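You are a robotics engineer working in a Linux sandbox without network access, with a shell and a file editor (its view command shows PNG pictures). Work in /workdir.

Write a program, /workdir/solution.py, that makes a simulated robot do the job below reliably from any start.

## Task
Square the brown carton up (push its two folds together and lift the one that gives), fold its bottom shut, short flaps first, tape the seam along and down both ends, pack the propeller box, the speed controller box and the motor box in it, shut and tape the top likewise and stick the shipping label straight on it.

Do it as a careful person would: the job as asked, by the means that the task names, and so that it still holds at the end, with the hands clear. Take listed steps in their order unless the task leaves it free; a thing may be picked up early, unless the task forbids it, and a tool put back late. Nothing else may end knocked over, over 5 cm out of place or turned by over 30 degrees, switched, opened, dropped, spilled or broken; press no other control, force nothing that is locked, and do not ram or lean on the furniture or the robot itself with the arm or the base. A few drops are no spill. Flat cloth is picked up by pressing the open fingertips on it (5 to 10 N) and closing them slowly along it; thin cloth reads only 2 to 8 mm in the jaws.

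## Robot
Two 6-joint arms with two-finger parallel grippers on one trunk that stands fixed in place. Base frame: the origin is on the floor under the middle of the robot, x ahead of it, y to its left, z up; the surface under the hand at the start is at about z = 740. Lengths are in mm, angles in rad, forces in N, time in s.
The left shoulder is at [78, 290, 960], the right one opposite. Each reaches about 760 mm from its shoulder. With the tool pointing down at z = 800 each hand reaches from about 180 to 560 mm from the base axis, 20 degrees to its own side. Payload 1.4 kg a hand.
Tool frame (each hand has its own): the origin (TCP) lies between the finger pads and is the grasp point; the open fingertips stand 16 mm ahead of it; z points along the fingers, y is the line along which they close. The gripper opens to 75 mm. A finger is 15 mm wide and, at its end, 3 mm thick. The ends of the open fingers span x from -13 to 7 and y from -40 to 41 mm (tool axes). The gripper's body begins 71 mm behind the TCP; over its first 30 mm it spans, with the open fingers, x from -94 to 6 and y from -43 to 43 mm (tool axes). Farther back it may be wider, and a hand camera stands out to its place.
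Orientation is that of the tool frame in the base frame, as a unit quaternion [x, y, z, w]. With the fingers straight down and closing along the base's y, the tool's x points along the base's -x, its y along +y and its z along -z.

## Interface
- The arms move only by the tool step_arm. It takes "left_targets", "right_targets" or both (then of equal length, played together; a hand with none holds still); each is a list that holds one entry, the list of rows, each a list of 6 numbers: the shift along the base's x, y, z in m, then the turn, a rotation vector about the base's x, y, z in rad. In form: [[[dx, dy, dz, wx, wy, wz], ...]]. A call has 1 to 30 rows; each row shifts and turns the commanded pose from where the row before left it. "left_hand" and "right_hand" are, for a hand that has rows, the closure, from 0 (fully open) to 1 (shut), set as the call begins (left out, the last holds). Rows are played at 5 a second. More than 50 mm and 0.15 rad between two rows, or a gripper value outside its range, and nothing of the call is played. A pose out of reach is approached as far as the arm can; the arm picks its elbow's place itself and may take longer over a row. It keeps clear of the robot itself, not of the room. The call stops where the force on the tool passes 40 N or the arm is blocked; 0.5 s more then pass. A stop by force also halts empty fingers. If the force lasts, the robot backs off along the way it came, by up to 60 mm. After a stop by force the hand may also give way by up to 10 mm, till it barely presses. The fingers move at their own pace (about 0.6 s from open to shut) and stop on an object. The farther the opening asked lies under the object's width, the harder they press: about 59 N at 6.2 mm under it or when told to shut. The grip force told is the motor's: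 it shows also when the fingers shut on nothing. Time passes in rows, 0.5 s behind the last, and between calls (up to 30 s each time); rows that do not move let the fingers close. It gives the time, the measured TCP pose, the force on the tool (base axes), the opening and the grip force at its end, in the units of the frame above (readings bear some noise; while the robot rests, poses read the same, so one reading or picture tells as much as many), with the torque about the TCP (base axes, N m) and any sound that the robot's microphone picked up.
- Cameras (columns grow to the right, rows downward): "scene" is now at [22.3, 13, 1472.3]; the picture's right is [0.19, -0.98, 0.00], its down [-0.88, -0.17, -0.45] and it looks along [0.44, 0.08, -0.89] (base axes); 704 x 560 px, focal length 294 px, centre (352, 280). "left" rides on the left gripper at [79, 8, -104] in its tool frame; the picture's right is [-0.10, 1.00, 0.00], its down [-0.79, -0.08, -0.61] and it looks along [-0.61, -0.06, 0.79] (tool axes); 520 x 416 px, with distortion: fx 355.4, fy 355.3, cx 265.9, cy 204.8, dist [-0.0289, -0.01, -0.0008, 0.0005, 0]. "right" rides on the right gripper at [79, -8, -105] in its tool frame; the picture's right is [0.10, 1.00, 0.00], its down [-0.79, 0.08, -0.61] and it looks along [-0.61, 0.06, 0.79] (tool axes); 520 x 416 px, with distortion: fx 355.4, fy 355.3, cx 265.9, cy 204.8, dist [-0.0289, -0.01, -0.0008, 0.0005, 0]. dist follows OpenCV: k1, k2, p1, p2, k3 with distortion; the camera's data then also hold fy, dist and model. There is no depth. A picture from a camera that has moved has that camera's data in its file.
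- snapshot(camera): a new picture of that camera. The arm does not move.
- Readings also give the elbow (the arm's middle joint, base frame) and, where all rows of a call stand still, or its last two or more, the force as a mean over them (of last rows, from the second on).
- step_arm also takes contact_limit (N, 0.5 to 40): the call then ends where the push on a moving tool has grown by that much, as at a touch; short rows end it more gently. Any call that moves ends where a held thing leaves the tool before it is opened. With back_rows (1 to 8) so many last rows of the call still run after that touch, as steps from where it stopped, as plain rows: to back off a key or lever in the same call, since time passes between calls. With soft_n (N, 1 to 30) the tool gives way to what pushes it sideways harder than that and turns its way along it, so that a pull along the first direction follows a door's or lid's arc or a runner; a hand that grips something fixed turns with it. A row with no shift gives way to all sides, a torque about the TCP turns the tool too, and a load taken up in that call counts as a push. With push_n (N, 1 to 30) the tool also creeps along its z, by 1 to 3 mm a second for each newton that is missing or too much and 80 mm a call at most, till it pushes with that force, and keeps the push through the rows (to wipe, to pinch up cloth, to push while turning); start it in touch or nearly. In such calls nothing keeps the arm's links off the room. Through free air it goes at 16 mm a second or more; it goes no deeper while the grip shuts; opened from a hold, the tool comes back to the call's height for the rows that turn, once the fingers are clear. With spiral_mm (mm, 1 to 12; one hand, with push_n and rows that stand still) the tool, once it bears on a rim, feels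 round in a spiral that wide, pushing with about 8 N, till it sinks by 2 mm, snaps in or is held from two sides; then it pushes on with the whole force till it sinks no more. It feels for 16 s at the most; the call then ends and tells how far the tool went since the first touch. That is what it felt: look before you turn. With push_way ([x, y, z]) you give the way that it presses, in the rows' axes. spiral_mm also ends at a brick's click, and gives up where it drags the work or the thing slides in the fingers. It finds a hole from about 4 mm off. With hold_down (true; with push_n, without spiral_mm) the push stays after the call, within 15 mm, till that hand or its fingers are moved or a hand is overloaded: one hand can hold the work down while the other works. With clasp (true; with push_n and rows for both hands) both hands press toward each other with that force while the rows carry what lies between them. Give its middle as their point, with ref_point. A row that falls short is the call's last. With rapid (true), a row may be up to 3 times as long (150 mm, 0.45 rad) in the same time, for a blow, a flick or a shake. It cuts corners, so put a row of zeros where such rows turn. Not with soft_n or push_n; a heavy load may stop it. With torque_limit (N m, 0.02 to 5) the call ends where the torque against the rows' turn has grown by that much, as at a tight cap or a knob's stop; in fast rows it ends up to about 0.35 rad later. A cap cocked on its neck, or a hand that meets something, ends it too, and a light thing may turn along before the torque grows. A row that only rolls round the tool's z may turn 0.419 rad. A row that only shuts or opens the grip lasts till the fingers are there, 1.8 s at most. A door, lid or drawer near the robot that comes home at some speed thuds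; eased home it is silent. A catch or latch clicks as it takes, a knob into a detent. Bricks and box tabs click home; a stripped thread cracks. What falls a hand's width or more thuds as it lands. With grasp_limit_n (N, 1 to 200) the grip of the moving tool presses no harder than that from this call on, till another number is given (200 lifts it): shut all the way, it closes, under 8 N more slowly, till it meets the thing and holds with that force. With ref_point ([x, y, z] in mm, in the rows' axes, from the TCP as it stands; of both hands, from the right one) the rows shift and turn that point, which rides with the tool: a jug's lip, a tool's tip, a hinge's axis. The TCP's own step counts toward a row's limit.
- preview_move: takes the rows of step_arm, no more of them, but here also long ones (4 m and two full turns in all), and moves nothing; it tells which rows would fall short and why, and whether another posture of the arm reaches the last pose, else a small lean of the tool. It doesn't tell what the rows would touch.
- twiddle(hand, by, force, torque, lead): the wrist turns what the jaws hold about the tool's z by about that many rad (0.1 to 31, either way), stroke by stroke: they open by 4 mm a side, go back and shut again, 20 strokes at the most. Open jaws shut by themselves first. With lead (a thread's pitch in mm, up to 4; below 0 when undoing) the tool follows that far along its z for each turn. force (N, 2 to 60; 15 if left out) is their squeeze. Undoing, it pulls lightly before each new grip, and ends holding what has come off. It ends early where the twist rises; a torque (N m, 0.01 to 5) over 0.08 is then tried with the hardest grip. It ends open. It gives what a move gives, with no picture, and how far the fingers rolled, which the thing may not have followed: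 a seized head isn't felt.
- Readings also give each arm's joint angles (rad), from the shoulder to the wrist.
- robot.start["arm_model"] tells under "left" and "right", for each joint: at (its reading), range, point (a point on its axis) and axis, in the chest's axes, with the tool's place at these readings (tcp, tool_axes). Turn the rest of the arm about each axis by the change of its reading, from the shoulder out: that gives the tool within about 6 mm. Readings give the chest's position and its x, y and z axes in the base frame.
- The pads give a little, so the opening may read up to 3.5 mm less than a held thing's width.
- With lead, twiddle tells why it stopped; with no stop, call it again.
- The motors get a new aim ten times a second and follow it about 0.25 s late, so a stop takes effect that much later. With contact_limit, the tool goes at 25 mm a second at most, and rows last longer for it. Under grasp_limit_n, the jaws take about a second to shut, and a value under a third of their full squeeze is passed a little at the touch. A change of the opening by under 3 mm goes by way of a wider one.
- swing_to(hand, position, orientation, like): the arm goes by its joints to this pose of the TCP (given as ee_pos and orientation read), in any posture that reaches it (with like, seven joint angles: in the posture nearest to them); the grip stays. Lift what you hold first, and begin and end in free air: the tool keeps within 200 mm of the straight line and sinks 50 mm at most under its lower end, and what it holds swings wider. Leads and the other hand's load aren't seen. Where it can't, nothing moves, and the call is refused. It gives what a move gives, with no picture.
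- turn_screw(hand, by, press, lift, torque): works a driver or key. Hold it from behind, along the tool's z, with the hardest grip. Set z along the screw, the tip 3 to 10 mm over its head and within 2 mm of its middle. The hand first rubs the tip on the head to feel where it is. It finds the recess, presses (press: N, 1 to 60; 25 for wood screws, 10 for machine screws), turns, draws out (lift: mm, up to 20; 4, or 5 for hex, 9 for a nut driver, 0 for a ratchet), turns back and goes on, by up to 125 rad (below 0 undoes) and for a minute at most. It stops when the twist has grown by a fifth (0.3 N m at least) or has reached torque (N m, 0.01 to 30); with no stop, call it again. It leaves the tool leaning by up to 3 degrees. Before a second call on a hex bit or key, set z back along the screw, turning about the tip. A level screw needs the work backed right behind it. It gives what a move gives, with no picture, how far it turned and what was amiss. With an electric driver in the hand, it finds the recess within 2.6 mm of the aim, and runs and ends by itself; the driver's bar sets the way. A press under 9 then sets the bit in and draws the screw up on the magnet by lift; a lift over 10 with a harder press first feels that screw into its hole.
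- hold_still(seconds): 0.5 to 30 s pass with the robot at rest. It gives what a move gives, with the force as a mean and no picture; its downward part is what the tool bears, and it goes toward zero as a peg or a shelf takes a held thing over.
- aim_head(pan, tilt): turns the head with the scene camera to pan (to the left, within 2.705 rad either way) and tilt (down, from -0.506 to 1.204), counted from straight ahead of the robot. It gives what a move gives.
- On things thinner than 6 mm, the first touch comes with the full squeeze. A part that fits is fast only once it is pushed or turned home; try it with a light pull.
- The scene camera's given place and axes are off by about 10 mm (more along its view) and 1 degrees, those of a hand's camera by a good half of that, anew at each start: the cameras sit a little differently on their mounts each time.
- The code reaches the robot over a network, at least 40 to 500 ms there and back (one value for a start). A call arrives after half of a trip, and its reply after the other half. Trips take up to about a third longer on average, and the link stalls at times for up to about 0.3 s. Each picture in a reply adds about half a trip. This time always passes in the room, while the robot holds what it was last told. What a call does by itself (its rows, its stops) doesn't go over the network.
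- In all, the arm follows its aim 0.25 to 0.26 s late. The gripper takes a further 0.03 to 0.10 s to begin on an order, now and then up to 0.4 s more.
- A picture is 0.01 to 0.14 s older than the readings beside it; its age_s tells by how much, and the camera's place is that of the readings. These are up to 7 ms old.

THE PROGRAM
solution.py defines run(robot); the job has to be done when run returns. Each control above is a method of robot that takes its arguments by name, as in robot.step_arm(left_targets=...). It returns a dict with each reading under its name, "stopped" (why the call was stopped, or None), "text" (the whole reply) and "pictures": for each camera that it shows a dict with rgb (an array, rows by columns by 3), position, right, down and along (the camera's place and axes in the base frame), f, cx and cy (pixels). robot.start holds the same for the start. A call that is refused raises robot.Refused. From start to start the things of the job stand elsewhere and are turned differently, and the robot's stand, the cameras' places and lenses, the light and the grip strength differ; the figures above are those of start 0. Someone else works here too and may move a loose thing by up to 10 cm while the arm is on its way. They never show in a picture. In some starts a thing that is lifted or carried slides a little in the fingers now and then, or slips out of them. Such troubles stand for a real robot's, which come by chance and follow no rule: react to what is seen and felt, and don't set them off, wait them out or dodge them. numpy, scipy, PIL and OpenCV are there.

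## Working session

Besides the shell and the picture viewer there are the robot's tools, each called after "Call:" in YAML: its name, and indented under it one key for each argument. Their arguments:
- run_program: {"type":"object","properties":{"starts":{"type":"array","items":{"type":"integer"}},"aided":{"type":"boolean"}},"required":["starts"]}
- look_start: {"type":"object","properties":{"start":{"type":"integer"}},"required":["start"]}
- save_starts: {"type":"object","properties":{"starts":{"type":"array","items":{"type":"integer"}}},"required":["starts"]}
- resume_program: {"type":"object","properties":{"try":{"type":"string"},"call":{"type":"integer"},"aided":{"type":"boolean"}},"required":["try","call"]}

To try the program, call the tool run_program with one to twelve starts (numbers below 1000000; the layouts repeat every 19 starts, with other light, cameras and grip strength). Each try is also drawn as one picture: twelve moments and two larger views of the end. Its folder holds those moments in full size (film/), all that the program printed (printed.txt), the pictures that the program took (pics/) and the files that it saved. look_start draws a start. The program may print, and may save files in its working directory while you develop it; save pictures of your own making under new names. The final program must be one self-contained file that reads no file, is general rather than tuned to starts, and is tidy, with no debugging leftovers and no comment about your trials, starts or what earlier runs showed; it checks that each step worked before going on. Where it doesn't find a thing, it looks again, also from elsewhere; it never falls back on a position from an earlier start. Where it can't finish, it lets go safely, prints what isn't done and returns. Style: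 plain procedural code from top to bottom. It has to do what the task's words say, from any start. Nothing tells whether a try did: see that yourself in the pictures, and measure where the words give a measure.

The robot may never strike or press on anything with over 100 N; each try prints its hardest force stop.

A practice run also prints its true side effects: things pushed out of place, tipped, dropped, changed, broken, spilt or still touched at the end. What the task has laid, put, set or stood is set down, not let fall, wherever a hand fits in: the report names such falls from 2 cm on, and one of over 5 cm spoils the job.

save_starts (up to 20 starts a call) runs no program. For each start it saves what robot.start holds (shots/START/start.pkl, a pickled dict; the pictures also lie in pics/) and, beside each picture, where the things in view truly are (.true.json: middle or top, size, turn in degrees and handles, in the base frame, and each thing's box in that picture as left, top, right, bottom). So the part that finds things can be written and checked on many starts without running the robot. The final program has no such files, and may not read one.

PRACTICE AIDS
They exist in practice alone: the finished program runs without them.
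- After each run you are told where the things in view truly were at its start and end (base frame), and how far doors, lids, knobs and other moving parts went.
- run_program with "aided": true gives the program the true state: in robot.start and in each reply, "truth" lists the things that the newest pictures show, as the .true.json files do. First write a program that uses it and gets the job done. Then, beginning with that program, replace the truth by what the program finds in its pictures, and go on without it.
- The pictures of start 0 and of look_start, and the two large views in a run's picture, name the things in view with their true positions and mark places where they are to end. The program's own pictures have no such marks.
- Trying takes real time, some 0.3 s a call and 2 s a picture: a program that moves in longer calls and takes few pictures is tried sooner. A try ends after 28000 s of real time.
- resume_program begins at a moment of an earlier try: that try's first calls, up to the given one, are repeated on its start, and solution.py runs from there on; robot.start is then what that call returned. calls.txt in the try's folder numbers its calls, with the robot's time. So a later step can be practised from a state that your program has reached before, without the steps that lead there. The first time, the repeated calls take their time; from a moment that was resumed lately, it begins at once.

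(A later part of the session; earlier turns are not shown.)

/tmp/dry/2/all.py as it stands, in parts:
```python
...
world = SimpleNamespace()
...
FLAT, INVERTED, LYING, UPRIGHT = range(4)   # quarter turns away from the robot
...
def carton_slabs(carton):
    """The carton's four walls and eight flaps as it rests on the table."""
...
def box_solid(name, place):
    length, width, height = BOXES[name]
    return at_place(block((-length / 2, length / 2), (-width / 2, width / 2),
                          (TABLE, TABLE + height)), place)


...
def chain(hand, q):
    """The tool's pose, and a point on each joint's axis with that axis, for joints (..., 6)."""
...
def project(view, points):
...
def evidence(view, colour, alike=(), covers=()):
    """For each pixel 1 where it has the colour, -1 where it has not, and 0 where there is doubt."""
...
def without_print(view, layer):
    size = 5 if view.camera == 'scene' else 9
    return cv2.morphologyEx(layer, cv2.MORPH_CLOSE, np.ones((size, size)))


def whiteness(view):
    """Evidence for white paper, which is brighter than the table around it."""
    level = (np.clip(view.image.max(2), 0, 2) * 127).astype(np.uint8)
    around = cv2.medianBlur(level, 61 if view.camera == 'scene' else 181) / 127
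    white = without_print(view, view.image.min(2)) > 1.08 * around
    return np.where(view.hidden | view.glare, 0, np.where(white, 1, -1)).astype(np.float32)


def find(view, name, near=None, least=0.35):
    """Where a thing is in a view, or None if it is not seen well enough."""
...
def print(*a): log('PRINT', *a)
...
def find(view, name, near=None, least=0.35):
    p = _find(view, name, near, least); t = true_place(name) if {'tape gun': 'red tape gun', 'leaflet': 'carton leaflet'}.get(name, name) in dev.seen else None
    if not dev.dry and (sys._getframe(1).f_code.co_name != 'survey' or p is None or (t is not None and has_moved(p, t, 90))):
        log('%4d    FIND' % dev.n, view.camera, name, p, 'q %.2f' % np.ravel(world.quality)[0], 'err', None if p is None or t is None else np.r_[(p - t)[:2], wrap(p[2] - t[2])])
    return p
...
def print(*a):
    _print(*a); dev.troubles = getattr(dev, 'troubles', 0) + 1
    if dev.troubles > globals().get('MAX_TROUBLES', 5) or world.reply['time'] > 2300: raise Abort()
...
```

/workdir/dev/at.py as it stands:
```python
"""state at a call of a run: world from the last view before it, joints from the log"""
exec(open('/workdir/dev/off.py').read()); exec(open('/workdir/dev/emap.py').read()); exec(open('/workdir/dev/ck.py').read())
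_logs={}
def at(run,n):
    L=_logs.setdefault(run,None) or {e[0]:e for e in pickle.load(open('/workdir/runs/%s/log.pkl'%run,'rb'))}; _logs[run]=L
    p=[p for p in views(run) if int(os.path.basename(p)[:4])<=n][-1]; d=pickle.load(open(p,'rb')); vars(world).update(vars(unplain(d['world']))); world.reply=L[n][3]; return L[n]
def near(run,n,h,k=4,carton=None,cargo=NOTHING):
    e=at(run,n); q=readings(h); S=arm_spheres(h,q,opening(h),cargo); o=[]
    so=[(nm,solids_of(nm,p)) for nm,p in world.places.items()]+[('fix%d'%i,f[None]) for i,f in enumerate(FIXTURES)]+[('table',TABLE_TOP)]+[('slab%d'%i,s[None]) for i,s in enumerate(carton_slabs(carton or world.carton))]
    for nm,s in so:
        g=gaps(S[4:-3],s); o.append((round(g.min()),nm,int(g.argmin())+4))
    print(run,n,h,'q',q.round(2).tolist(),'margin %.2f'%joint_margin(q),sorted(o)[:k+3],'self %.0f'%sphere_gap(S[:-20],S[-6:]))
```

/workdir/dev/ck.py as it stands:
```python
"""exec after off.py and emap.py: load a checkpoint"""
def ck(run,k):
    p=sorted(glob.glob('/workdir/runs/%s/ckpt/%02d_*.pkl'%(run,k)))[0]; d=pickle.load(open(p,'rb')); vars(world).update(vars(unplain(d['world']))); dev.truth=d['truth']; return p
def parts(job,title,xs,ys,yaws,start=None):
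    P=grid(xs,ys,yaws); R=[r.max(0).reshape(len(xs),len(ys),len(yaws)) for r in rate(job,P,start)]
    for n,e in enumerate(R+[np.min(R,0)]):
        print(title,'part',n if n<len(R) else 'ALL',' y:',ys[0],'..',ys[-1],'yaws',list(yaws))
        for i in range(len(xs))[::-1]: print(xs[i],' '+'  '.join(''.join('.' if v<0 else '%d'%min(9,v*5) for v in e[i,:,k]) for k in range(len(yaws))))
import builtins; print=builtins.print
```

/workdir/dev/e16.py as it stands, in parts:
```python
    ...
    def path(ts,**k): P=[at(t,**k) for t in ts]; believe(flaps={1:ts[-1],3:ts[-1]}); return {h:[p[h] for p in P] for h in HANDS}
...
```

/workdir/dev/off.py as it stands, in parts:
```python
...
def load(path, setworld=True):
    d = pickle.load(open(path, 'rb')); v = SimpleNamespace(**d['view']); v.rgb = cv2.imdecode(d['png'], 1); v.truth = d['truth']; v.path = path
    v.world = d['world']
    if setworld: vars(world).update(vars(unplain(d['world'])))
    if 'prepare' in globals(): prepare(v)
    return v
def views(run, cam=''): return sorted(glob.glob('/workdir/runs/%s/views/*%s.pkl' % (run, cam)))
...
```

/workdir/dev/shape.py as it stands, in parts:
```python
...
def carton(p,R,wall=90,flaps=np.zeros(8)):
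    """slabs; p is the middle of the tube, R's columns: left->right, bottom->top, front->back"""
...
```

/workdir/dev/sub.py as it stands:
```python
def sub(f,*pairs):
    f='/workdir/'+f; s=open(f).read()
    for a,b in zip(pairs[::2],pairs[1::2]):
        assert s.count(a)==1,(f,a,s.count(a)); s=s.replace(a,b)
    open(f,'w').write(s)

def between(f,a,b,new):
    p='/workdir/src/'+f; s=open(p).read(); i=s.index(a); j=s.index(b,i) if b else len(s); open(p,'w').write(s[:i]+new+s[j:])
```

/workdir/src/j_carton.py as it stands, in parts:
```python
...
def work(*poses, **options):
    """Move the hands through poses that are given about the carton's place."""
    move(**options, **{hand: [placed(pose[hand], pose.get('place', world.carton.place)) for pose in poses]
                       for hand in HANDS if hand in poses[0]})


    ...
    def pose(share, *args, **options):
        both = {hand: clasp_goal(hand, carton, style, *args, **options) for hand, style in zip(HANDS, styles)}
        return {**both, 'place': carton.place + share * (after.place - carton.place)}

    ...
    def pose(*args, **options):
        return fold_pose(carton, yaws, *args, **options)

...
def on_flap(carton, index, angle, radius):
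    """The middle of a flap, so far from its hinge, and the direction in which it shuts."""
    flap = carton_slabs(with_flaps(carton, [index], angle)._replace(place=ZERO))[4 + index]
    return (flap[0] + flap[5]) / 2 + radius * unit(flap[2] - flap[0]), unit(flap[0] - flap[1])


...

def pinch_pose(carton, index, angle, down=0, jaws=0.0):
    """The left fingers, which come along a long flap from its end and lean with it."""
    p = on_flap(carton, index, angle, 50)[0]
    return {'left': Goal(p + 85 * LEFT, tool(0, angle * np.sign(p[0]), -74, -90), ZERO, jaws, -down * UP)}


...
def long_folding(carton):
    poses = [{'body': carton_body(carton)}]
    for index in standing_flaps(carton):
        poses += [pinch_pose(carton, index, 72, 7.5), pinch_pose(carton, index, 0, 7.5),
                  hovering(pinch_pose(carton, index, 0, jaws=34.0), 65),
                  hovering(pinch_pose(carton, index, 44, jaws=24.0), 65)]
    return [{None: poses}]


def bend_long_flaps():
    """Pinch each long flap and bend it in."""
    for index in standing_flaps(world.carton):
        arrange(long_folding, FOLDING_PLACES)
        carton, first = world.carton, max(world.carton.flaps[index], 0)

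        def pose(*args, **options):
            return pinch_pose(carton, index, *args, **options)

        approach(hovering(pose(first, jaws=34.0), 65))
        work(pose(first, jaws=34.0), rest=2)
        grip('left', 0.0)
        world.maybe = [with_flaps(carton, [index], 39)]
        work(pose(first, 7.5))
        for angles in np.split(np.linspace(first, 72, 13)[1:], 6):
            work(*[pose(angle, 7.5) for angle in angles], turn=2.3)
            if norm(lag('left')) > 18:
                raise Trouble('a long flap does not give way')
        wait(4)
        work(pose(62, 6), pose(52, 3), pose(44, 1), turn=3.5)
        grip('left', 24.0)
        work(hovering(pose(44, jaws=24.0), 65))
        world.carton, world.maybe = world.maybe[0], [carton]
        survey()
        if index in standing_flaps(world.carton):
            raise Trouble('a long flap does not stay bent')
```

```bash
cd /workdir; cat > /tmp/e.py <<'EOF'
exec(open('/workdir/dev/sub.py').read())
sub('src/j_carton.py', '''def pinch_pose(carton, index, angle, down=0, jaws=0.0):
    """The left fingers, which come along a long flap from its end and lean with it."""
    p = on_flap(carton, index, angle, 50)[0]
''', '''def pinch_pose(carton, index, angle, bearing=0, jaws=0.0):
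    """The left fingers, which come along a long flap from its end and lean with it."""
    p = on_flap(carton, index, angle, 50)[0]
    down = bearing * (7.2 if carton.turns == INVERTED else 5.5)   # the empty carton tips more easily
''',
"pinch_pose(carton, index, 72, 7.5), pinch_pose(carton, index, 0, 7.5)", "pinch_pose(carton, index, 72, 1), pinch_pose(carton, index, 0, 1)",
"work(pose(first, 7.5))", "work(pose(first, 1))",
"pose(angle, 7.5) for angle", "pose(angle, 1) for angle",
"work(pose(62, 6), pose(52, 3), pose(44, 1), turn=3.5)", "work(pose(62, 0.8), pose(52, 0.4), pose(44, 0.1), turn=3.5)")
EOF
python3 /tmp/e.py; awk '/^STEP 6/{on=1} on' runs/053_start48/out.txt | grep -v "park\|ease max" | cut -c1-170 | sed 's/  */ /g' | head -90
```

```text
STEP 6 tape the bottom cpu 141
 248 FIND scene tape gun [ 524.1 -569.1 31. ] q 0.59 err [10.1 0.9 1. ]
 248 >> arrange taping
 248 >> carry taping
 249 680 approach r [ 337. -284. 874.] e [-3. -0.8 -4.2] [0.2 0.4 0.2] F [ 2.4 2.5 -2.6] w0
 249 680 approach l [361. -11. 874.] e [-1.1 2. -3.1] [ 0.4 0.2 -0.1] F [-0. -0.2 0.3] w0
 251 683 work l [359. -27. 859.] e [-1.4 4.3 -7.7] [ 0.5 0.8 -0.1] F [-0.4 -1.2 -0.6] w0
 251 683 work r [ 338. -268. 859.] e [-3. -1.6 -3.4] [0.3 0.4 0.1] F [ 4.1 4.3 -4.9] w0
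 252 684 settle l [359. -27. 859.] e [ 2.2 -2. 0.2] [-0. -0.4 -0.1] F [-0.2 0.7 0.8] w0
 252 684 settle r [ 338. -268. 859.] e [-1.7 0.2 -2. ] [ 0.3 0.4 -0.3] F [ 0.4 0.6 -0.5] w0
 253 686 work l [358. -37. 859.] e [ 3. -1.9 3.3] [-0.4 -0.9 0. ] F [-0.4 -0.5 0.1] w0
 253 686 work r [ 339. -258. 859.] e [-1. 0.1 -0.7] [ 0.1 0.6 -0.2] F [0. 0.6 0.7] w0
 254 688 work l [358. -37. 859.] e [ 2.5 -2.2 2.6] [-0.2 -0.7 0.1] F [-0.5 -3.7 0.7] w0
 254 688 work r [ 339. -258. 859.] e [-0.7 -1.5 -1.9] [-0.4 0.6 -0.6] F [-0.3 4. 1.6] w0
 255 694 work l [345. -80. 859.] e [ 1. -1.1 3.3] [-0.4 -0.7 -0.1] F [ 2.8 -3.6 -0.7] w0
 255 694 work r [ 475. -260. 859.] e [-0.6 -1.1 -3.2] [-1.3 0.1 0.3] F [-2.6 2.8 1.9] w0
 256 696 work l [339. -72. 859.] e [ 1.7 -1.3 2.6] [-0.2 -0.6 0.1] F [ 0.1 0.1 -0.3] w0
 256 696 work r [ 481. -268. 859.] e [-2.7 5.2 -1.9] [-0.6 0.7 0.7] F [ 0.1 -2.8 2.8] w0
 257 698 work l [329. -59. 874.] e [ 2.4 -3.3 5.3] [-0.6 -0.9 0.1] F [ 0.3 0.2 -0.7] w0
 257 698 work r [ 491. -281. 874.] e [-3.6 3.7 -2.2] [-0.6 0.5 0.8] F [ 0.2 -1.9 2.1] w0
 259 SEEN T1 [ 407.9 -171.2 36.7] wall 89 flaps [42 86 40 86 2 0 1 2] q 0.49303411850336226
 TRUE T1 [ 401. -171.4 36.1] wall 90 flaps [40 86 40 86 0 0 1 2] known 11111100 res 0.9 err [6.9 0.2 0.6]
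 << arrange [None]
 260 FIND scene tape gun [ 523.5 -568.8 32. ] q 0.62 err [9.5 1.2 2. ]
 260 >> pick tape gun right
 261 710 come_over r [ 484. -613. 843.] e [-2.8 2. -5.4] [ 0.8 0.7 -0.1] F [ 0.2 -0. 0.5] w48
 262 FIND right tape gun [ 524.7 -571.7 31. ] q 0.87 err [10.7 -1.7 1. ]
 263 713 pick r [ 500. -603. 771.] e [-3.9 4.1 -7. ] [ 0.8 0.6 -0.1] F [-0.3 0.2 1. ] w48
 264 715 settle r [ 500. -603. 771.] e [ 0.5 -2.2 -1.4] [-0.3 0.2 -0.1] F [0.1 0.1 0.4] w48
 265 716 settle r [ 500. -603. 771.] e [-2. 0.7 -2.1] [-0. 0.3 -0.2] F [-0.2 0.2 0.5] w48
 266 718 settle r [ 500. -603. 771.] e [-2. 1.1 -2.7] [ 0.5 0.1 -0.2] F [ 0.1 0.3 -0. ] w48
 267 719 settle r [ 500. -603. 771.] e [ 1.1 -0.6 2.3] [ 0.1 -0.2 -0.1] F [ 0.3 -0.1 -0.6] w48
 268 721 pick r [ 500. -603. 771.] e [ 0.8 -0.7 1.9] [ 0.1 -0.1 -0.1] F [ 0.2 -0.1 -0.5] w22
 269 724 pick r [ 500. -603. 831.] e [ 2.8 -2.5 6.4] [-0.4 -0.8 -0.3] F [ 0.1 0.1 -1.1] w22
 269 >> hold_flaps_down
 !! stopped in row 19 (right hand): the held thing left the tool; the commanded pose is now the measured one
 270 728 approach r [ 495. -287. 939.] e [ 45.5 -16.3 73.6] [ 49.9 57.5 -55.2] F [-0.2 -1. -2.5] w0
 270 728 approach l [ 369. -119. 1005.] e [-2.6 -0.9 -4.6] [ 0.3 0.5 -1.4] F [-0.5 2.1 2.1] w74
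PRINT tape the bottom: stopped in row 19 (right hand): the held thing left the tool; the commanded pose is now the measured one
 270 >> withdraw
 271 730 withdraw l [ 366. -120. 1001.] e [ 1. -2.2 -1.2] [ 0. 0. -0.1] F [-0.2 0.5 0.6] w74
 272 732 withdraw l [ 347. -93. 1058.] e [-0. -1.8 -0.5] [ 0. -0. -0.2] F [0.1 0.4 0.3] w74
 273 734 withdraw r [ 543. -305. 1012.] e [ 4.7 -2.1 -1.7] [-0.3 0.8 -1.3] F [-1.2 -0.3 0.4] w26
 274 737 withdraw r [ 509. -317. 1066.] e [ 7.7 0. -8.5] [ 1.4 2.5 -1.4] F [-2.2 -1.4 0.8] w26
 278 SEEN T1 [ 408. -171. 36.8] wall 89 flaps [42 86 39 86 2 0 1 2] q 0.5055653723935443
 TRUE T1 [ 401. -171.4 36.1] wall 90 flaps [40 86 40 86 0 0 2 0] known 11111111 res 0.9 err [7. 0.4 0.6]
 279 FIND scene tape gun [ 627.3 -556. 81.2] q 0.57 err None
 279 >> put_aside tape gun
 279 >> relocate tape gun
 280 FIND scene tape gun [ 627.3 -555.5 81.8] q 0.57 err None
 << relocate False
 << put_aside False
PRINT tape the bottom: the tape gun cannot be taken up
 280 >> withdraw
 281 750 withdraw l [ 327. 326. 1000.] e [-1.5 1.5 -0.6] [0.3 0.4 0.3] F [ 0.2 -0.5 0.2] w74
 282 752 withdraw l [ 314. 324. 1069.] e [-1.4 1.8 -0.5] [0.3 0.4 0.3] F [ 0.3 -0.7 0.2] w74
 283 754 withdraw r [ 287. -432. 992.] e [-1.5 1.1 -2.1] [0.1 0.5 0.2] F [-0.1 -0.3 1.4] w36
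 284 757 withdraw r [ 278. -425. 1061.] e [-1.6 -0.7 -0.8] [-0.5 0.1 0.2] F [-0. 0.2 0.7] w36
 288 SEEN T1 [ 407.9 -170.9 36.7] wall 89 flaps [42 86 39 86 2 0 0 2] q 0.4890505108459419
 TRUE T1 [ 401. -171.4 36.1] wall 90 flaps [40 86 40 86 0 0 2 0] known 11111111 res 0.9 err [6.9 0.4 0.6]
 289 FIND scene tape gun [ 627.6 -556. 81.2] q 0.57 err None
 289 >> put_aside tape gun
 289 >> relocate tape gun
 290 FIND scene tape gun [ 628.1 -556.5 81.2] q 0.57 err None
 << relocate False
 << put_aside False
PRINT tape the bottom: the tape gun cannot be taken up
 290 >> withdraw
 291 768 withdraw l [329. 324. 997.] e [-0.4 -0.5 -1. ] [-0.2 0.1 -0. ] F [-0.1 0.1 0.7] w74
 292 771 withdraw l [ 317. 323. 1065.] e [-0.1 -0.2 -1.9] [-0.3 0.3 -0. ] F [-0.1 -0.2 1.2] w74
 293 773 withdraw r [ 293. -435. 999.] e [ 0. 0.4 -1.3] [ 0.1 -0. 0. ] F [-0.2 0. 0.9] w46
 294 775 withdraw r [ 282. -429. 1067.] e [ 0.8 0.8 -0.7] [ 0.3 -0.2 0.2] F [-0.2 -0.1 0.4] w46
 298 SEEN T1 [ 407.9 -170.9 36.7] wall 89 flaps [42 86 39 86 2 0 0 2] q 0.5249686762168136
 TRUE T1 [ 401. -171.4 36.1] wall 90 flaps [40 86 40 86 0 0 2 0] known 11111111 res 0.9 err [6.8 0.4 0.5]
 299 FIND scene tape gun [ 627.8 -558. 80.8] q 0.59 err None
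 299 >> put_aside tape gun
 299 >> relocate tape gun
 300 FIND scene tape gun [ 627.8 -558. 80.6] q 0.60 err None
 << relocate False
 << put_aside False
PRINT tape the bottom: the tape gun cannot be taken up
 300 >> withdraw
 301 786 withdraw l [329. 323. 999.] e [0.2 0. 0. ] [ 0. -0.2 -0. ] F [-0.1 0. 0.1] w74
 302 789 withdraw l [ 316. 322. 1067.] e [-0.5 -0.8 -1.6] [-0. 0.3 -0.1] F [-0.1 0.5 1.3] w74
 303 791 withdraw r [ 293. -434. 998.] e [-0. 0.4 -0.3] [ 0.2 -0. 0.1] F [0. 0. 0.] w56
 304 793 withdraw r [ 282. -428. 1066.] e [0.5 0.4 0. ] [0.3 0. 0.1] F [ 0. -0.1 -0.1] w56
 308 SEEN T1 [ 407.9 -170.9 36.7] wall 89 flaps [42 86 40 86 2 0 0 2] q 0.5193453926482878
 TRUE T1 [ 401. -171.4 36.1] wall 90 flaps [40 86 40 86 0 0 2 0] known 11111111 res 0.9 err [6.9 0.4 0.6]
 309 FIND scene tape gun [ 627.3 -558.5 80.6] q 0.60 err None
 309 >> put_aside tape gun
```

```bash
cd /workdir; ls runs/053_start48; grep -n "^27[01] \|^269 " runs/053_start48/calls.txt | cut -c1-200; cat > /tmp/t.py <<'EOF'
exec(open('/workdir/dev/at.py').read())
run='053_start48'
ims=[]
for n in (260,279):
    p=[p for p in views(run) if int(os.path.basename(p)[:4])==n][0]; d=pickle.load(open(p,'rb')); im=cv2.imdecode(d['png'],1); ims.append(cv2.resize(im[130:400,380:704],None,fx=2,fy=2)); print(n,[(k,v['centre'],v['yaw']) for k,v in d['truth'].items() if 'gun' in k])
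cv2.imwrite('/tmp/m.png',np.hstack(ims)[...,::-1])
e=at(run,270); rows=np.array(e[2]['right_targets'][0]); print(len(rows)); print(e[3]['text'])
e0=at(run,269); p=chain('right',e0[4]['right'][0])[0]; print((p+np.cumsum(rows[:,:3],0)*1000).round()[::2])
EOF
python3 /tmp/t.py
```

```text
calls.txt
ckpt
film
film.png
log.pkl
out.txt
pics
printed.txt
solution.py
views
269:269 723.6 s step_arm
270:270 728.2 s step_arm
271:271 730.0 s step_arm
260 [('red tape gun', [514.0, -570.0, 769.0], 30.0)]
279 []
30
time: 728.2
left_ee_pos: [356.5, -108.0, 1009.7]
left_orientation: [0.454, 0.822, -0.169, 0.299]
left_ft_force: [0.1, -0.2, -0.1]
left_moment: [-0.02, 0.0, -0.03]
left_width: 74.4
left_gripper_force: 0.2
left_joint angles: [0.929, 0.44, 0.0, 1.281, 0.723, 1.511, -0.061]
left_elbow: [139.0, 193.8, 1199.0]
right_ee_pos: [530.4, -484.9, 1017.0]
right_orientation: [0.564, 0.714, 0.367, 0.191]
right_ft_force: [-5.1, 4.9, -1.3]
right_moment: [-0.03, -0.11, 0.07]
right_width: 0.0
right_gripper_force: 40.4
right_joint angles: [-0.646, 0.623, 0.0, 1.147, 0.866, 0.848, 0.887]
right_elbow: [199.2, -405.0, 1174.0]
left joints allow a turn about the tool's z of: [1.92, -2.094]
right joints allow a turn about the tool's z of: [1.047, -2.967]
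chest position: [0.0, -0.0, 960.0]
chest axes: [[1.0, 0.0, 0.0], [0.0, 1.0, 0.0], [0.0, 0.0, 1.0]]
head pan, tilt: [-0.3, 1.082]
stopped in row 19 (right hand): the held thing left the tool; the commanded pose is now the measured one
[[ 515. -593.  885.]
 [ 524. -572.  904.]
 [ 532. -550.  924.]
 [ 537. -529.  944.]
 [ 540. -508.  962.]
 [ 540. -501.  980.]
 [ 539. -494.  996.]
 [ 536. -487. 1012.]
 [ 534. -481. 1026.]
 [ 531. -475. 1040.]
 [ 527. -469. 1053.]
 [ 524. -464. 1066.]
 [ 520. -459. 1078.]
 [ 517. -454. 1091.]
 [ 513. -450. 1103.]]
```

View /tmp/m.png

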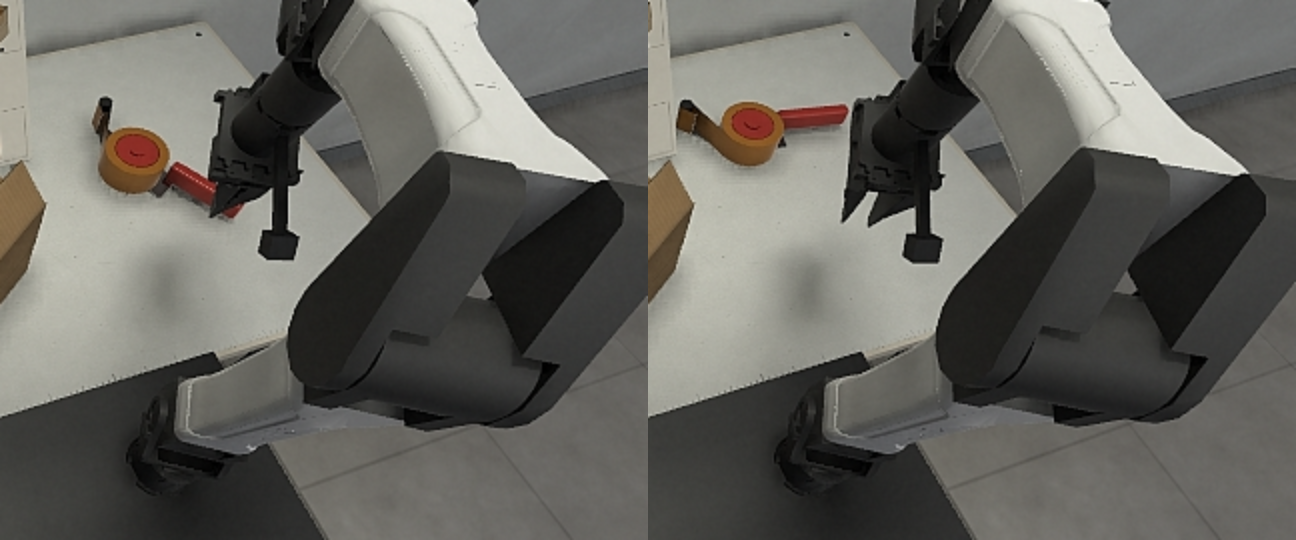

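```bash
cd /workdir; for f in $(grep -l "PRINT.*\(left the tool\|not in the hand\)" runs/*/out.txt); do echo $f; grep -B6 "PRINT.*\(left the tool\|not in the hand\)" $f | grep "PRINT\| [lr] \[" | tail -4 | cut -c1-130 | sed 's/  */ /g'; done; echo; echo "picks per run:"; for f in runs/0{4[5-9],5}*/out.txt; do echo -n "$(basename $(dirname $f)):$(grep -c '>> pick' $f) "; done; echo; grep -h "PRINT" runs/0{4[5-9],5}*/out.txt | sed 's/row [0-9]*/row/' | sort | uniq -c | sort -rn | cut -c1-150 | head -50
```

```text
runs/044_start17/out.txt
 264 671 bend_long_fl l [ 435. -112. 957.] e [ 6.9 -4.1 21.2] [ 0.4 -2.9 -3.6] F [-0.5 -2.3 -0.5] w2
 265 673 work l [ 435. -112. 957.] e [ 3.6 -5.3 17.7] [ 0.5 -2.3 -4. ] F [ 0.5 -2.6 -9.5] w2
 267 682 work l [466. -79. 922.] e [-5.8 -9.7 50.9] [ 1.8 -13. -1.8] F [0. 0. 0.] w0
PRINT fold the long bottom flaps: stopped in row 4 (left hand): the held thing left the tool; the commanded pose is now the measur
runs/044_start8/out.txt
 114 222 settle l [415. 167. 750.] e [0.8 1.4 0.4] [-0.3 -0. -0.1] F [-0.5 -0.8 1.4] w65
 115 226 pick l [415. 167. 750.] e [3.1 1.4 0.8] [-0.3 -0.4 -0.2] F [-0.8 -0.9 1.4] w43
 116 229 pick l [415. 167. 810.] e [1.7 0.7 2.3] [ 0.1 0. -0.4] F [ 0. -0. -0.8] w26
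PRINT square the carton up: stopped in row 8 (left hand): the held thing left the tool; the commanded pose is now the measured one
runs/048_start8/out.txt
 397 927 pick l [305. 228. 808.] e [ 3.8 -1.5 3.7] [-0.3 -0.8 0.1] F [ 0.3 -0.1 -3.2] w49
 398 931 put l [465. 20. 808.] e [-0.5 -1. 3.1] [-0. 0.1 -0.2] F [ 0.5 -0.1 -1.1] w49
 399 933 let_go l [465. 20. 756.] e [ 2.8 -1. 12.1] [-0.1 -0.7 -0.1] F [-0.6 1.1 3.9] w24
PRINT pack the boxes: stopped in row 8 (left hand): the held thing left the tool; the commanded pose is now the measured one
runs/051_start40/out.txt
 231 549 pick r [ 439. -670. 831.] e [ 2.1 -3. 7.6] [-1.2 -0.3 -0.1] F [-0.3 0.1 -0.4] w22
 232 551 approach r [ 497. -265. 939.] e [ 160.9 -240.6 27.2] [ 88. 71.8 -97.6] F [-0.5 -0.7 -3.3] w0
 232 551 approach l [ 365. -102. 1005.] e [ 58.1 172.8 -14.1] [ 7. 7.8 19.7] F [-0.9 1.4 1.7] w75
PRINT tape the bottom: stopped in row 9 (right hand): the held thing left the tool; the commanded pose is now the measured one
runs/051_start44/out.txt
 588 1571 withdraw r [ 283. -428. 1074.] e [ 0.1 -0.1 -1.1] [-0.2 0.1 -0.3] F [-0.3 -0.2 0.7] w12
 589 1572 park l [ 329. 324. 1000.] e [ 73.9 -400.7 -108.8] [ -7. -75.5 -101. ] F [ 0.7 -2.5 -1.1] w15
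 589 1572 park r [ 294. -435. 1000.] e [-7.1 5.2 22.6] [ 0.4 1.6 -0.2] F [-0.1 0.8 2.9] w12
PRINT fold the long top flaps: stopped in row 5 (left hand): the held thing left the tool; the commanded pose is now the measured 
runs/051_start56/out.txt
 97 224 pick l [304. 24. 748.] e [ 0.4 -3.5 0.6] [-0.6 -0.3 -0.3] F [ 0.2 0.6 -0.5] w49
 98 226 pick l [304. 24. 808.] e [ 0.6 -2.8 4. ] [-0.8 -0.4 -0.3] F [ 0.1 0.5 -1.8] w49
 99 228 put l [295. 125. 808.] e [-1.2 -0.1 -2. ] [0. 0.2 0.1] F [-0.8 -0.4 -0.4] w31
PRINT make room: stopped in row 7 (left hand): the held thing left the tool; the commanded pose is now the measured one
runs/053_start48/out.txt
 269 724 pick r [ 500. -603. 831.] e [ 2.8 -2.5 6.4] [-0.4 -0.8 -0.3] F [ 0.1 0.1 -1.1] w22
 270 728 approach r [ 495. -287. 939.] e [ 45.5 -16.3 73.6] [ 49.9 57.5 -55.2] F [-0.2 -1. -2.5] w0
 270 728 approach l [ 369. -119. 1005.] e [-2.6 -0.9 -4.6] [ 0.3 0.5 -1.4] F [-0.5 2.1 2.1] w74
PRINT tape the bottom: stopped in row 19 (right hand): the held thing left the tool; the commanded pose is now the measured one

picks per run:
045_start8:0 046_start11:0 046_start13:0 048_start0:1 048_start1:14 048_start7:5 048_start8:10 049_start0:1 049_start1:1 049_start16:1 049_start6:1 049_start7:1 049_start8:1 050_start0:4 050_start1:12 050_start16:9 050_start6:2 050_start7:3 050_start8:10 051_start40:3 051_start42:10 051_start44:11 051_start45:3 051_start47:0 051_start48:11 051_start51:4 051_start54:9 051_start56:8 051_start57:12 052_start6:0 053_start42:12 053_start44:10 053_start45:12 053_start47:5 053_start48:4 053_start51:2 053_start54:11 053_start56:3 
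     22 PRINT fold the long top flaps: stopped in row (left hand): the arm was blocked; the commanded pose is now the measured one
     13 PRINT square the carton up: a hand has slipped off its fold
     10 PRINT tape the bottom: the roller has left its track on the right end
      8 PRINT tape the bottom: the tape gun cannot be taken up
      5 PRINT turn it upright: there is no place for the carton
      5 PRINT stand it on its head: the hands do not hold the carton
      5 PRINT square the carton up: there is no place for the carton
      5 PRINT square the carton up: the tape gun is in the way
      5 PRINT fold the short bottom flaps: there is no place for the carton
      4 PRINT stand it on its head: the motor box is not where it was seen
      4 PRINT square the carton up: the hands do not hold the carton
      4 PRINT fold the long top flaps: stopped in row (left hand): the force on the tool passed its limit at 44 N (the readings are from after the sto
      4 PRINT fold the long bottom flaps: there is no place for the carton
      3 PRINT tape the bottom: the roller has left its track at the start
      3 PRINT fold the long top flaps: a long flap does not stay bent
      3 PRINT fold the long bottom flaps: stopped in row (left hand): the arm was blocked; the commanded pose is now the measured one
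      2 PRINT tape the top: the right hand could not follow its way
      2 PRINT tape the bottom: the hands do not hold the carton
      2 PRINT tape the bottom: the fingers do not get round the tape gun
      2 PRINT tape the bottom: stopped in row (right hand): the held thing left the tool; the commanded pose is now the measured one
      2 PRINT take the label: the label is still on the feeder
      2 PRINT pack the boxes: the speed controller box has moved
      2 PRINT pack the boxes: the right hand could not follow its way
      2 PRINT make room: the propeller box is not where it was seen
      2 PRINT make room: stopped in row (right hand): the force on the tool passed its limit at 40 N (the readings are from after the stop); the comma
      2 PRINT make room: stopped in row (left hand): the held thing left the tool; the commanded pose is now the measured one
      2 PRINT fold the long top flaps: a long flap does not give way
      1 PRINT tape the bottom: there is no place for the carton
      1 PRINT tape the bottom: a finger has missed its flap
      1 PRINT square the carton up: the left hand cannot reach there
      1 PRINT square the carton up: the carton has sprung back
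      1 PRINT square the carton up: stopped in row (right hand): the force on the tool passed its limit at 40 N (the readings are from after the stop)
      1 PRINT pack the boxes: the speed controller box is not where it was seen
      1 PRINT pack the boxes: the propeller box is out of reach
      1 PRINT pack the boxes: the fingers have missed the motor box
      1 PRINT pack the boxes: stopped in row (left hand): the held thing left the tool; the commanded pose is now the measured one
      1 PRINT fold the long top flaps: stopped in row (left hand): the held thing left the tool; the commanded pose is now the measured one
      1 PRINT fold the long top flaps: stopped in row (left hand): the force on the tool passed its limit at 45 N (the readings are from after the sto
      1 PRINT fold the long top flaps: stopped in row (left hand): the force on the tool passed its limit at 43 N (the readings are from after the sto
      1 PRINT fold the long bottom flaps: a long flap does not give way
```

```bash
cd /workdir; awk '/left the tool/{on=1} on' runs/051_start40/out.txt | grep "FIND\|PRINT\|<<" | head -8 | cut -c1-150; awk '/left the tool/{on=1} on' runs/051_start56/out.txt | grep "FIND\|PRINT\|<<" | head -5 | cut -c1-150;  cat > /tmp/t.py <<'EOF'
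exec(open('/workdir/dev/at.py').read())
ims=[]
for run,n in (('051_start40',241),('053_start48',279)):
    p=[p for p in views(run,'scene') if int(os.path.basename(p)[:4])>=n][0]; d=pickle.load(open(p,'rb')); im=cv2.imdecode(d['png'],1); ims.append(im); print(n,[(k,v['centre'],v['yaw']) for k,v in d['truth'].items() if 'carton ' not in k])
cv2.imwrite('/tmp/m.png',np.hstack(ims)[...,::-1])
EOF
python3 /tmp/t.py
```

```text
PRINT tape the bottom: stopped in row 9 (right hand): the held thing left the tool; the commanded pose is now the measured one
 240    FIND scene propeller box [401.7 102.5 -92.1] q 0.86 err [-13.3  -2.5   0.9]
 240    FIND scene speed controller box [286.8 191.2  63.5] q 0.66 err [-12.2  -2.8  -0.5]
 240    FIND scene motor box [367.2 243.7 -57.8] q 0.78 err [-13.8  -3.3   2.2]
 240    FIND scene label feeder [536.5  98.7   1.2] q 0.71 err [-14.5  -1.3   1.2]
 241    FIND scene tape gun [ 488.2 -651.5   31.2] q 0.37 err [-11.8   3.5   1.2]
 242    FIND scene tape gun [ 488.2 -651.5   31.1] q 0.36 err [-11.8   3.5   1.1]
      << relocate False
PRINT make room: stopped in row 8 (left hand): the held thing left the tool; the commanded pose is now the measured one
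  89    FIND scene speed controller box [305.2  22.6  97.8] q 0.70 err [1.2 1.6 0.8]
  91    FIND left speed controller box [304.2  23.8  97. ] q 0.93 err [0.2 2.8 0. ]
PRINT make room: stopped in row 7 (left hand): the held thing left the tool; the commanded pose is now the measured one
 108    FIND scene motor box [ 276.3 -152.4  173.8] q 0.74 err [3.3 1.6 0.8]
241 [('brown carton', [363.0, -197.0, 859.0], -51.0), ('propeller box', [415.0, 105.0, 754.0], -93.0), ('speed controller box', [299.0, 194.0, 753.0], 64.0), ('motor box', [381.0, 247.0, 761.0], -60.0), ('shipping label', [518.0, 100.0, 815.0], -90.0), ('red tape gun', [500.0, -655.0, 769.0], 30.0), ('label feeder', [551.0, 100.0, 777.0], -90.0)]
279 [('brown carton', [343.0, -213.0, 859.0], -54.0), ('propeller box', [305.0, 232.0, 754.0], -58.0), ('speed controller box', [240.0, 165.0, 753.0], 73.0), ('motor box', [291.0, 59.0, 761.0], 96.0), ('shipping label', [466.0, 9.0, 815.0], -77.0)]
```

View /tmp/m.png

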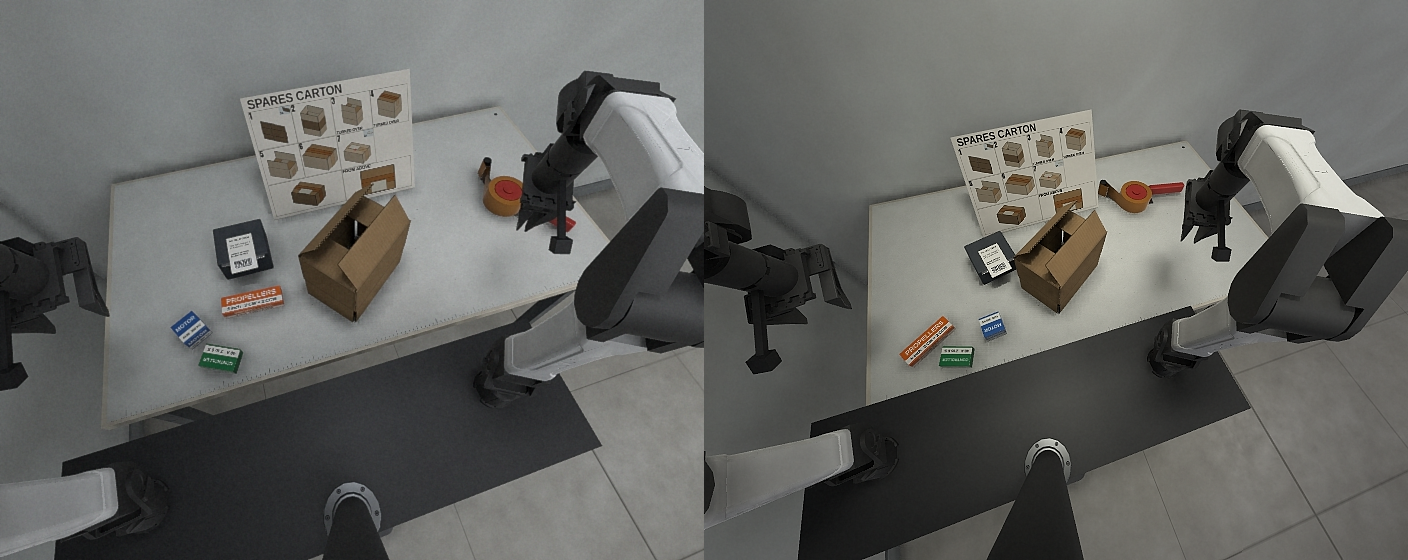

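```bash
cd /workdir; ls /tmp/dry/14; grep -v " [lr] \[" /tmp/dry/14/out.txt | awk '/^STEP 8/{on=1} on' | grep -v "ease max" | head -30 | cut -c1-150; echo; awk '/^STEP 3/{on=1} on' runs/053_start47/out.txt | grep -v "park\|withdraw\|ease max" | head -40 | cut -c1-150 | sed 's/  */ /g'
```

```text
all.py
map.png
out.txt
world.pkl
STEP 8 pack the boxes
 197  >> arrange packing
      << arrange [-1, None]
 197  >> relocate propeller box
      << relocate False
 197  >> put_aside speed controller box
 197  >> relocate speed controller box
 197  >> pick speed controller box left
 201  >> put speed controller box left [445. 225.  60.]
      << relocate True
      << put_aside True
 208  >> relocate propeller box
      << relocate False
Traceback (most recent call last):
  File "/workdir/dev/dry3.py", line 51, in <module>
    try: step()
         ~~~~^^
  File "all", line 2122, in pack
  File "all", line 2100, in pack_box
  File "all", line 2095, in take_for_stowing
Trouble: the propeller box is out of reach


STEP 3 stand it on its head cpu 105
 189 >> arrange turning
 189 >> carry turning
 190 438 approach r [ 368. -350. 829.] e [-2.4 0.3 -2.1] [-0.1 0.5 -0. ] F [ 0.1 -0. 0.6] w0
 190 438 approach l [380. -76. 829.] e [-3.5 -0.4 -1.9] [ 0.4 0.2 -0.3] F [0.2 1.2 1.5] w0
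 192 440 work l [379. -92. 814.] e [-2.8 1. -2.5] [0.3 0.4 0.2] F [0. 0.7 0.8] w0
 192 440 work r [ 369. -334. 814.] e [-0.5 -0.4 -1.3] [-0.2 0.3 0.2] F [ 0.1 -0.2 0.7] w0
 193 441 settle l [379. -92. 814.] e [ 0.9 -1.4 0.6] [-0.1 -0.2 0.2] F [-0.2 0.6 0.5] w0
 194 443 work l [ 379. -102. 814.] e [ 1.8 -1.9 2.4] [-0.5 -0.3 0.1] F [-0.2 -1. -0.4] w0
 194 443 work r [ 369. -324. 814.] e [-0.5 0.5 -0.4] [ 0.2 -0. 0.1] F [ 0. 1.1 -0.1] w0
 195 444 work l [ 379. -102. 814.] e [ 1.6 -2.7 2.6] [-0.5 -0.2 0.1] F [-0.2 -4.3 -0.2] w0
 195 444 work r [ 369. -324. 814.] e [-1.6 0.6 -0.9] [-0.1 0.2 0.1] F [0.2 4.2 0.8] w0
 196 449 work l [432. -22. 814.] e [ 2.5 -3.1 3.1] [-0.4 -0.8 0.1] F [-1.4 -3.3 0.5] w0
 196 449 work r [ 378. -238. 814.] e [-2.7 1.5 -1.4] [0.5 0.4 0.2] F [ 1.2 4.4 -0.3] w0
 197 451 work l [434. -13. 814.] e [-0.6 -0.6 -2. ] [ 0.1 0.1 -0. ] F [-0. 0.5 0.7] w0
 197 451 work r [ 376. -247. 814.] e [-2.9 2.1 -1.7] [-0.1 0.4 0.1] F [-0.6 -1.7 2.7] w0
 198 452 work l [438. 3. 829.] e [ 0. -0.6 -0.7] [0.2 0.1 0. ] F [0.1 0.3 0.5] w0
 198 452 work r [ 372. -263. 829.] e [-2.1 2. -1.3] [-0. 0.5 0.2] F [-0.4 -1.5 2.2] w0
 200 SEEN T0 [ 405.3 -130.8 -14.7] wall 91 flaps [4 1 1 2 2 1 0 1] q 0.6261959093163162
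 TRUE T0 [ 402.5 -136. -14.9] wall 91 flaps [4 0 0 0 2 0 0 1] known 01110110 res 0.5 err [2.8 5.3 0.2]
 << arrange [(22, 46, 50), (22, 40, 50), None]
 200 >> carry <lambda> 1
 200 >> put_aside motor box
 200 >> relocate motor box
 201 FIND scene motor box [275.9 31.5 32.2] q 0.70 err [3.9 3.5 0.2]
 201 >> pick motor box left
 202 467 come_over l [256. 63. 829.] e [-2. 0.6 -1.3] [ 0. 0.1 -0. ] F [0.1 0.8 1.3] w75
 203 FIND left motor box [281.9 17.5 -56.4] q 0.71 err [ 9.9 -10.5 -88.4]
PRINT stand it on its head: the motor box is not where it was seen
 211 FIND scene tape gun None q 0.28 err None
 211 SEEN T0 [ 405.2 -130.8 -14.6] wall 91 flaps [4 1 1 2 2 1 0 1] q 0.6324734129755423
 TRUE T0 [ 402.5 -136. -14.9] wall 91 flaps [4 0 0 0 2 0 0 1] known 01110110 res 0.5 err [2.8 5.2 0.3]
 211 >> carry <lambda> 1
 211 >> put_aside motor box
 211 >> relocate motor box
 212 FIND scene motor box [275.9 31.5 32.2] q 0.70 err [3.9 3.5 0.2]
 212 >> pick motor box left
 213 493 come_over l [256. 63. 829.] e [-0.1 0.3 -0.9] [0.1 0.2 0.1] F [-0.2 0.1 0.5] w75
 214 FIND left motor box [282.2 18.5 -54.8] q 0.70 err [ 10.2 -9.5 -86.8]
PRINT stand it on its head: the motor box is not where it was seen
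```

View /tmp/dry/14/map.png

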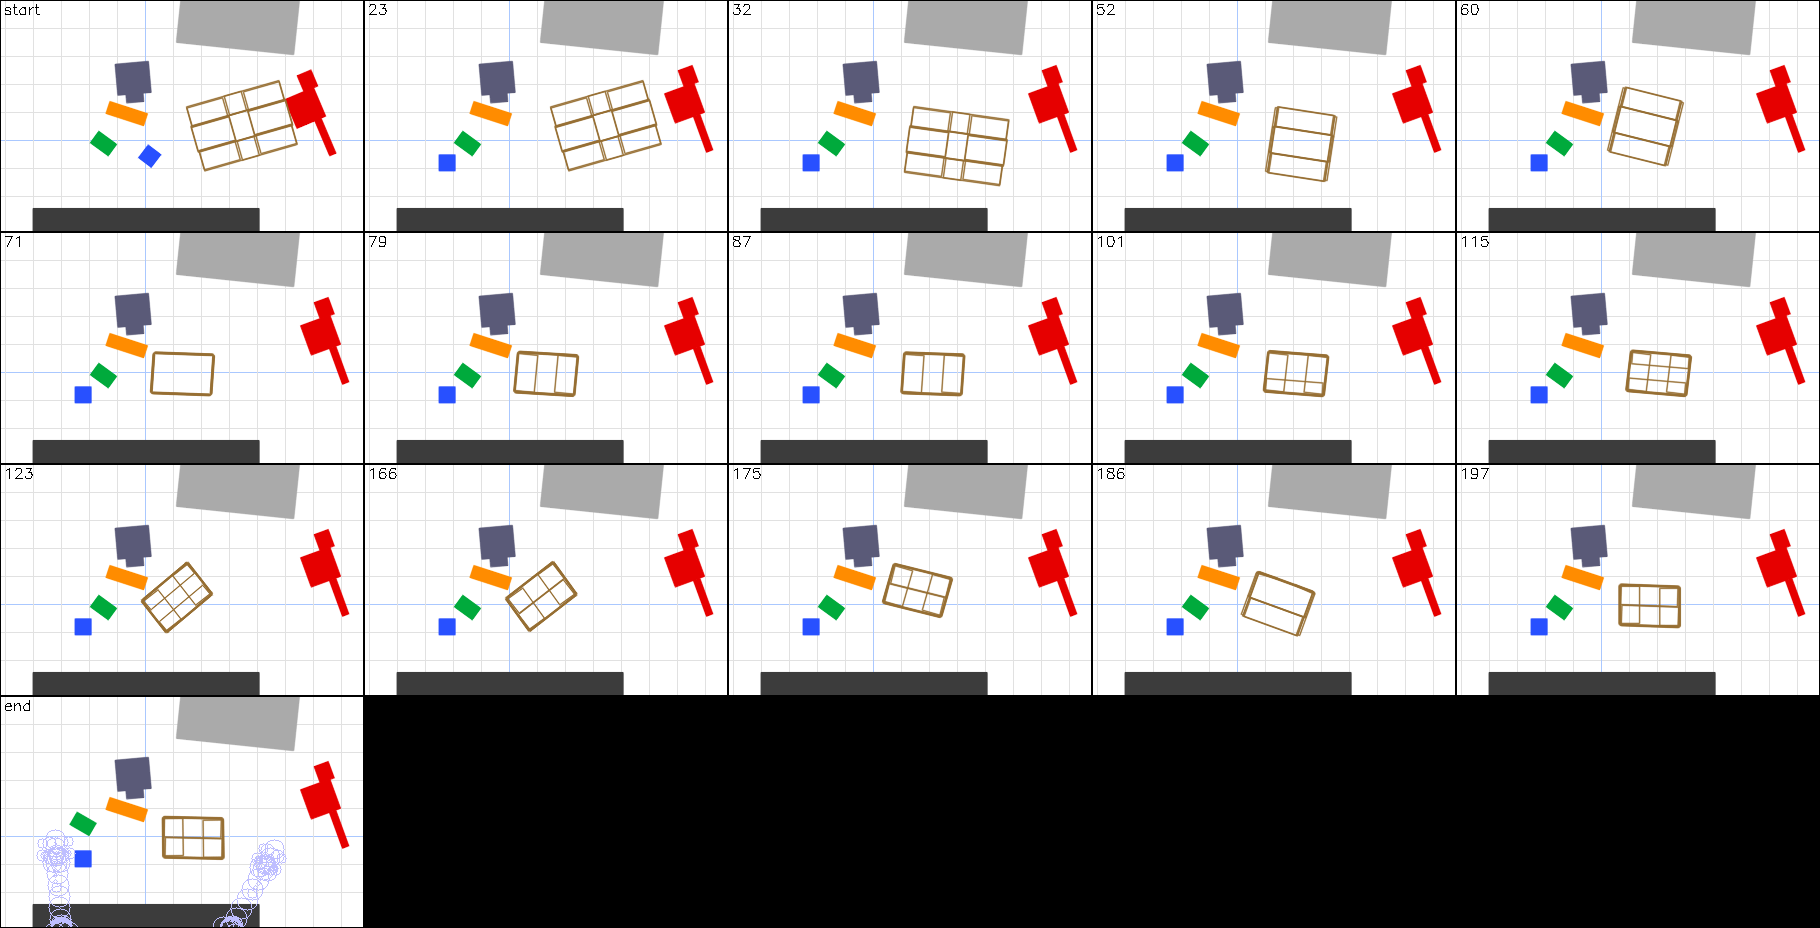

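```bash
cd /workdir; cat > /tmp/t.py <<'EOF'
exec(open('/workdir/dev/at.py').read())
run='053_start47'
p=[p for p in views(run) if int(os.path.basename(p)[:4])==203][0]; r=load(p); v=r[0] if isinstance(r,tuple) else r
near_=world.places['motor box']; pl=find(v,'motor box',near_,least=0.3); print(near_,pl,world.quality)
im=v.rgb.copy()
for P,c in ((near_,(0,255,0)),(pl,(255,0,0))):
    uv=project(v,box_solid('motor box',P))[1::2]; cv2.polylines(im,[cv2.convexHull(uv.astype(np.int32))],True,c,1)
m=without_print(v,evidence(v,'blue',(),carton_slabs(world.carton))); w=whiteness(v)
g=lambda a: np.repeat((127+127*a).astype(np.uint8)[...,None],3,2)
cv2.imwrite('/tmp/m.png',np.hstack([im,g(m),g(w)])[...,::-1])
uv=project(v,box_solid('motor box',near_)[1::2].mean(0)).astype(int)
for d in ((0,0),(0,20),(0,-20),(20,0),(-20,0),(30,30),(-30,-30)): print(d,v.hsv[uv[1]+d[1],uv[0]+d[0]].round(2).tolist())
EOF
python3 /tmp/t.py
```

```text
[275.9  31.5  32.2] [281.9  17.5 -56.4] 0.7116434935222639
(0, 0) [217.86000061035156, 0.6399999856948853, 0.8500000238418579]
(0, 20) [223.5800018310547, 0.46000000834465027, 0.7099999785423279]
(0, -20) [217.9499969482422, 0.5, 0.8399999737739563]
(20, 0) [219.19000244140625, 0.2800000011920929, 1.0199999809265137]
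(-20, 0) [216.88999938964844, 0.7400000095367432, 0.8600000143051147]
(30, 30) [33.400001525878906, 0.4000000059604645, 0.3199999928474426]
(-30, -30) [217.33999633789062, 0.5899999737739563, 0.7099999785423279]
```

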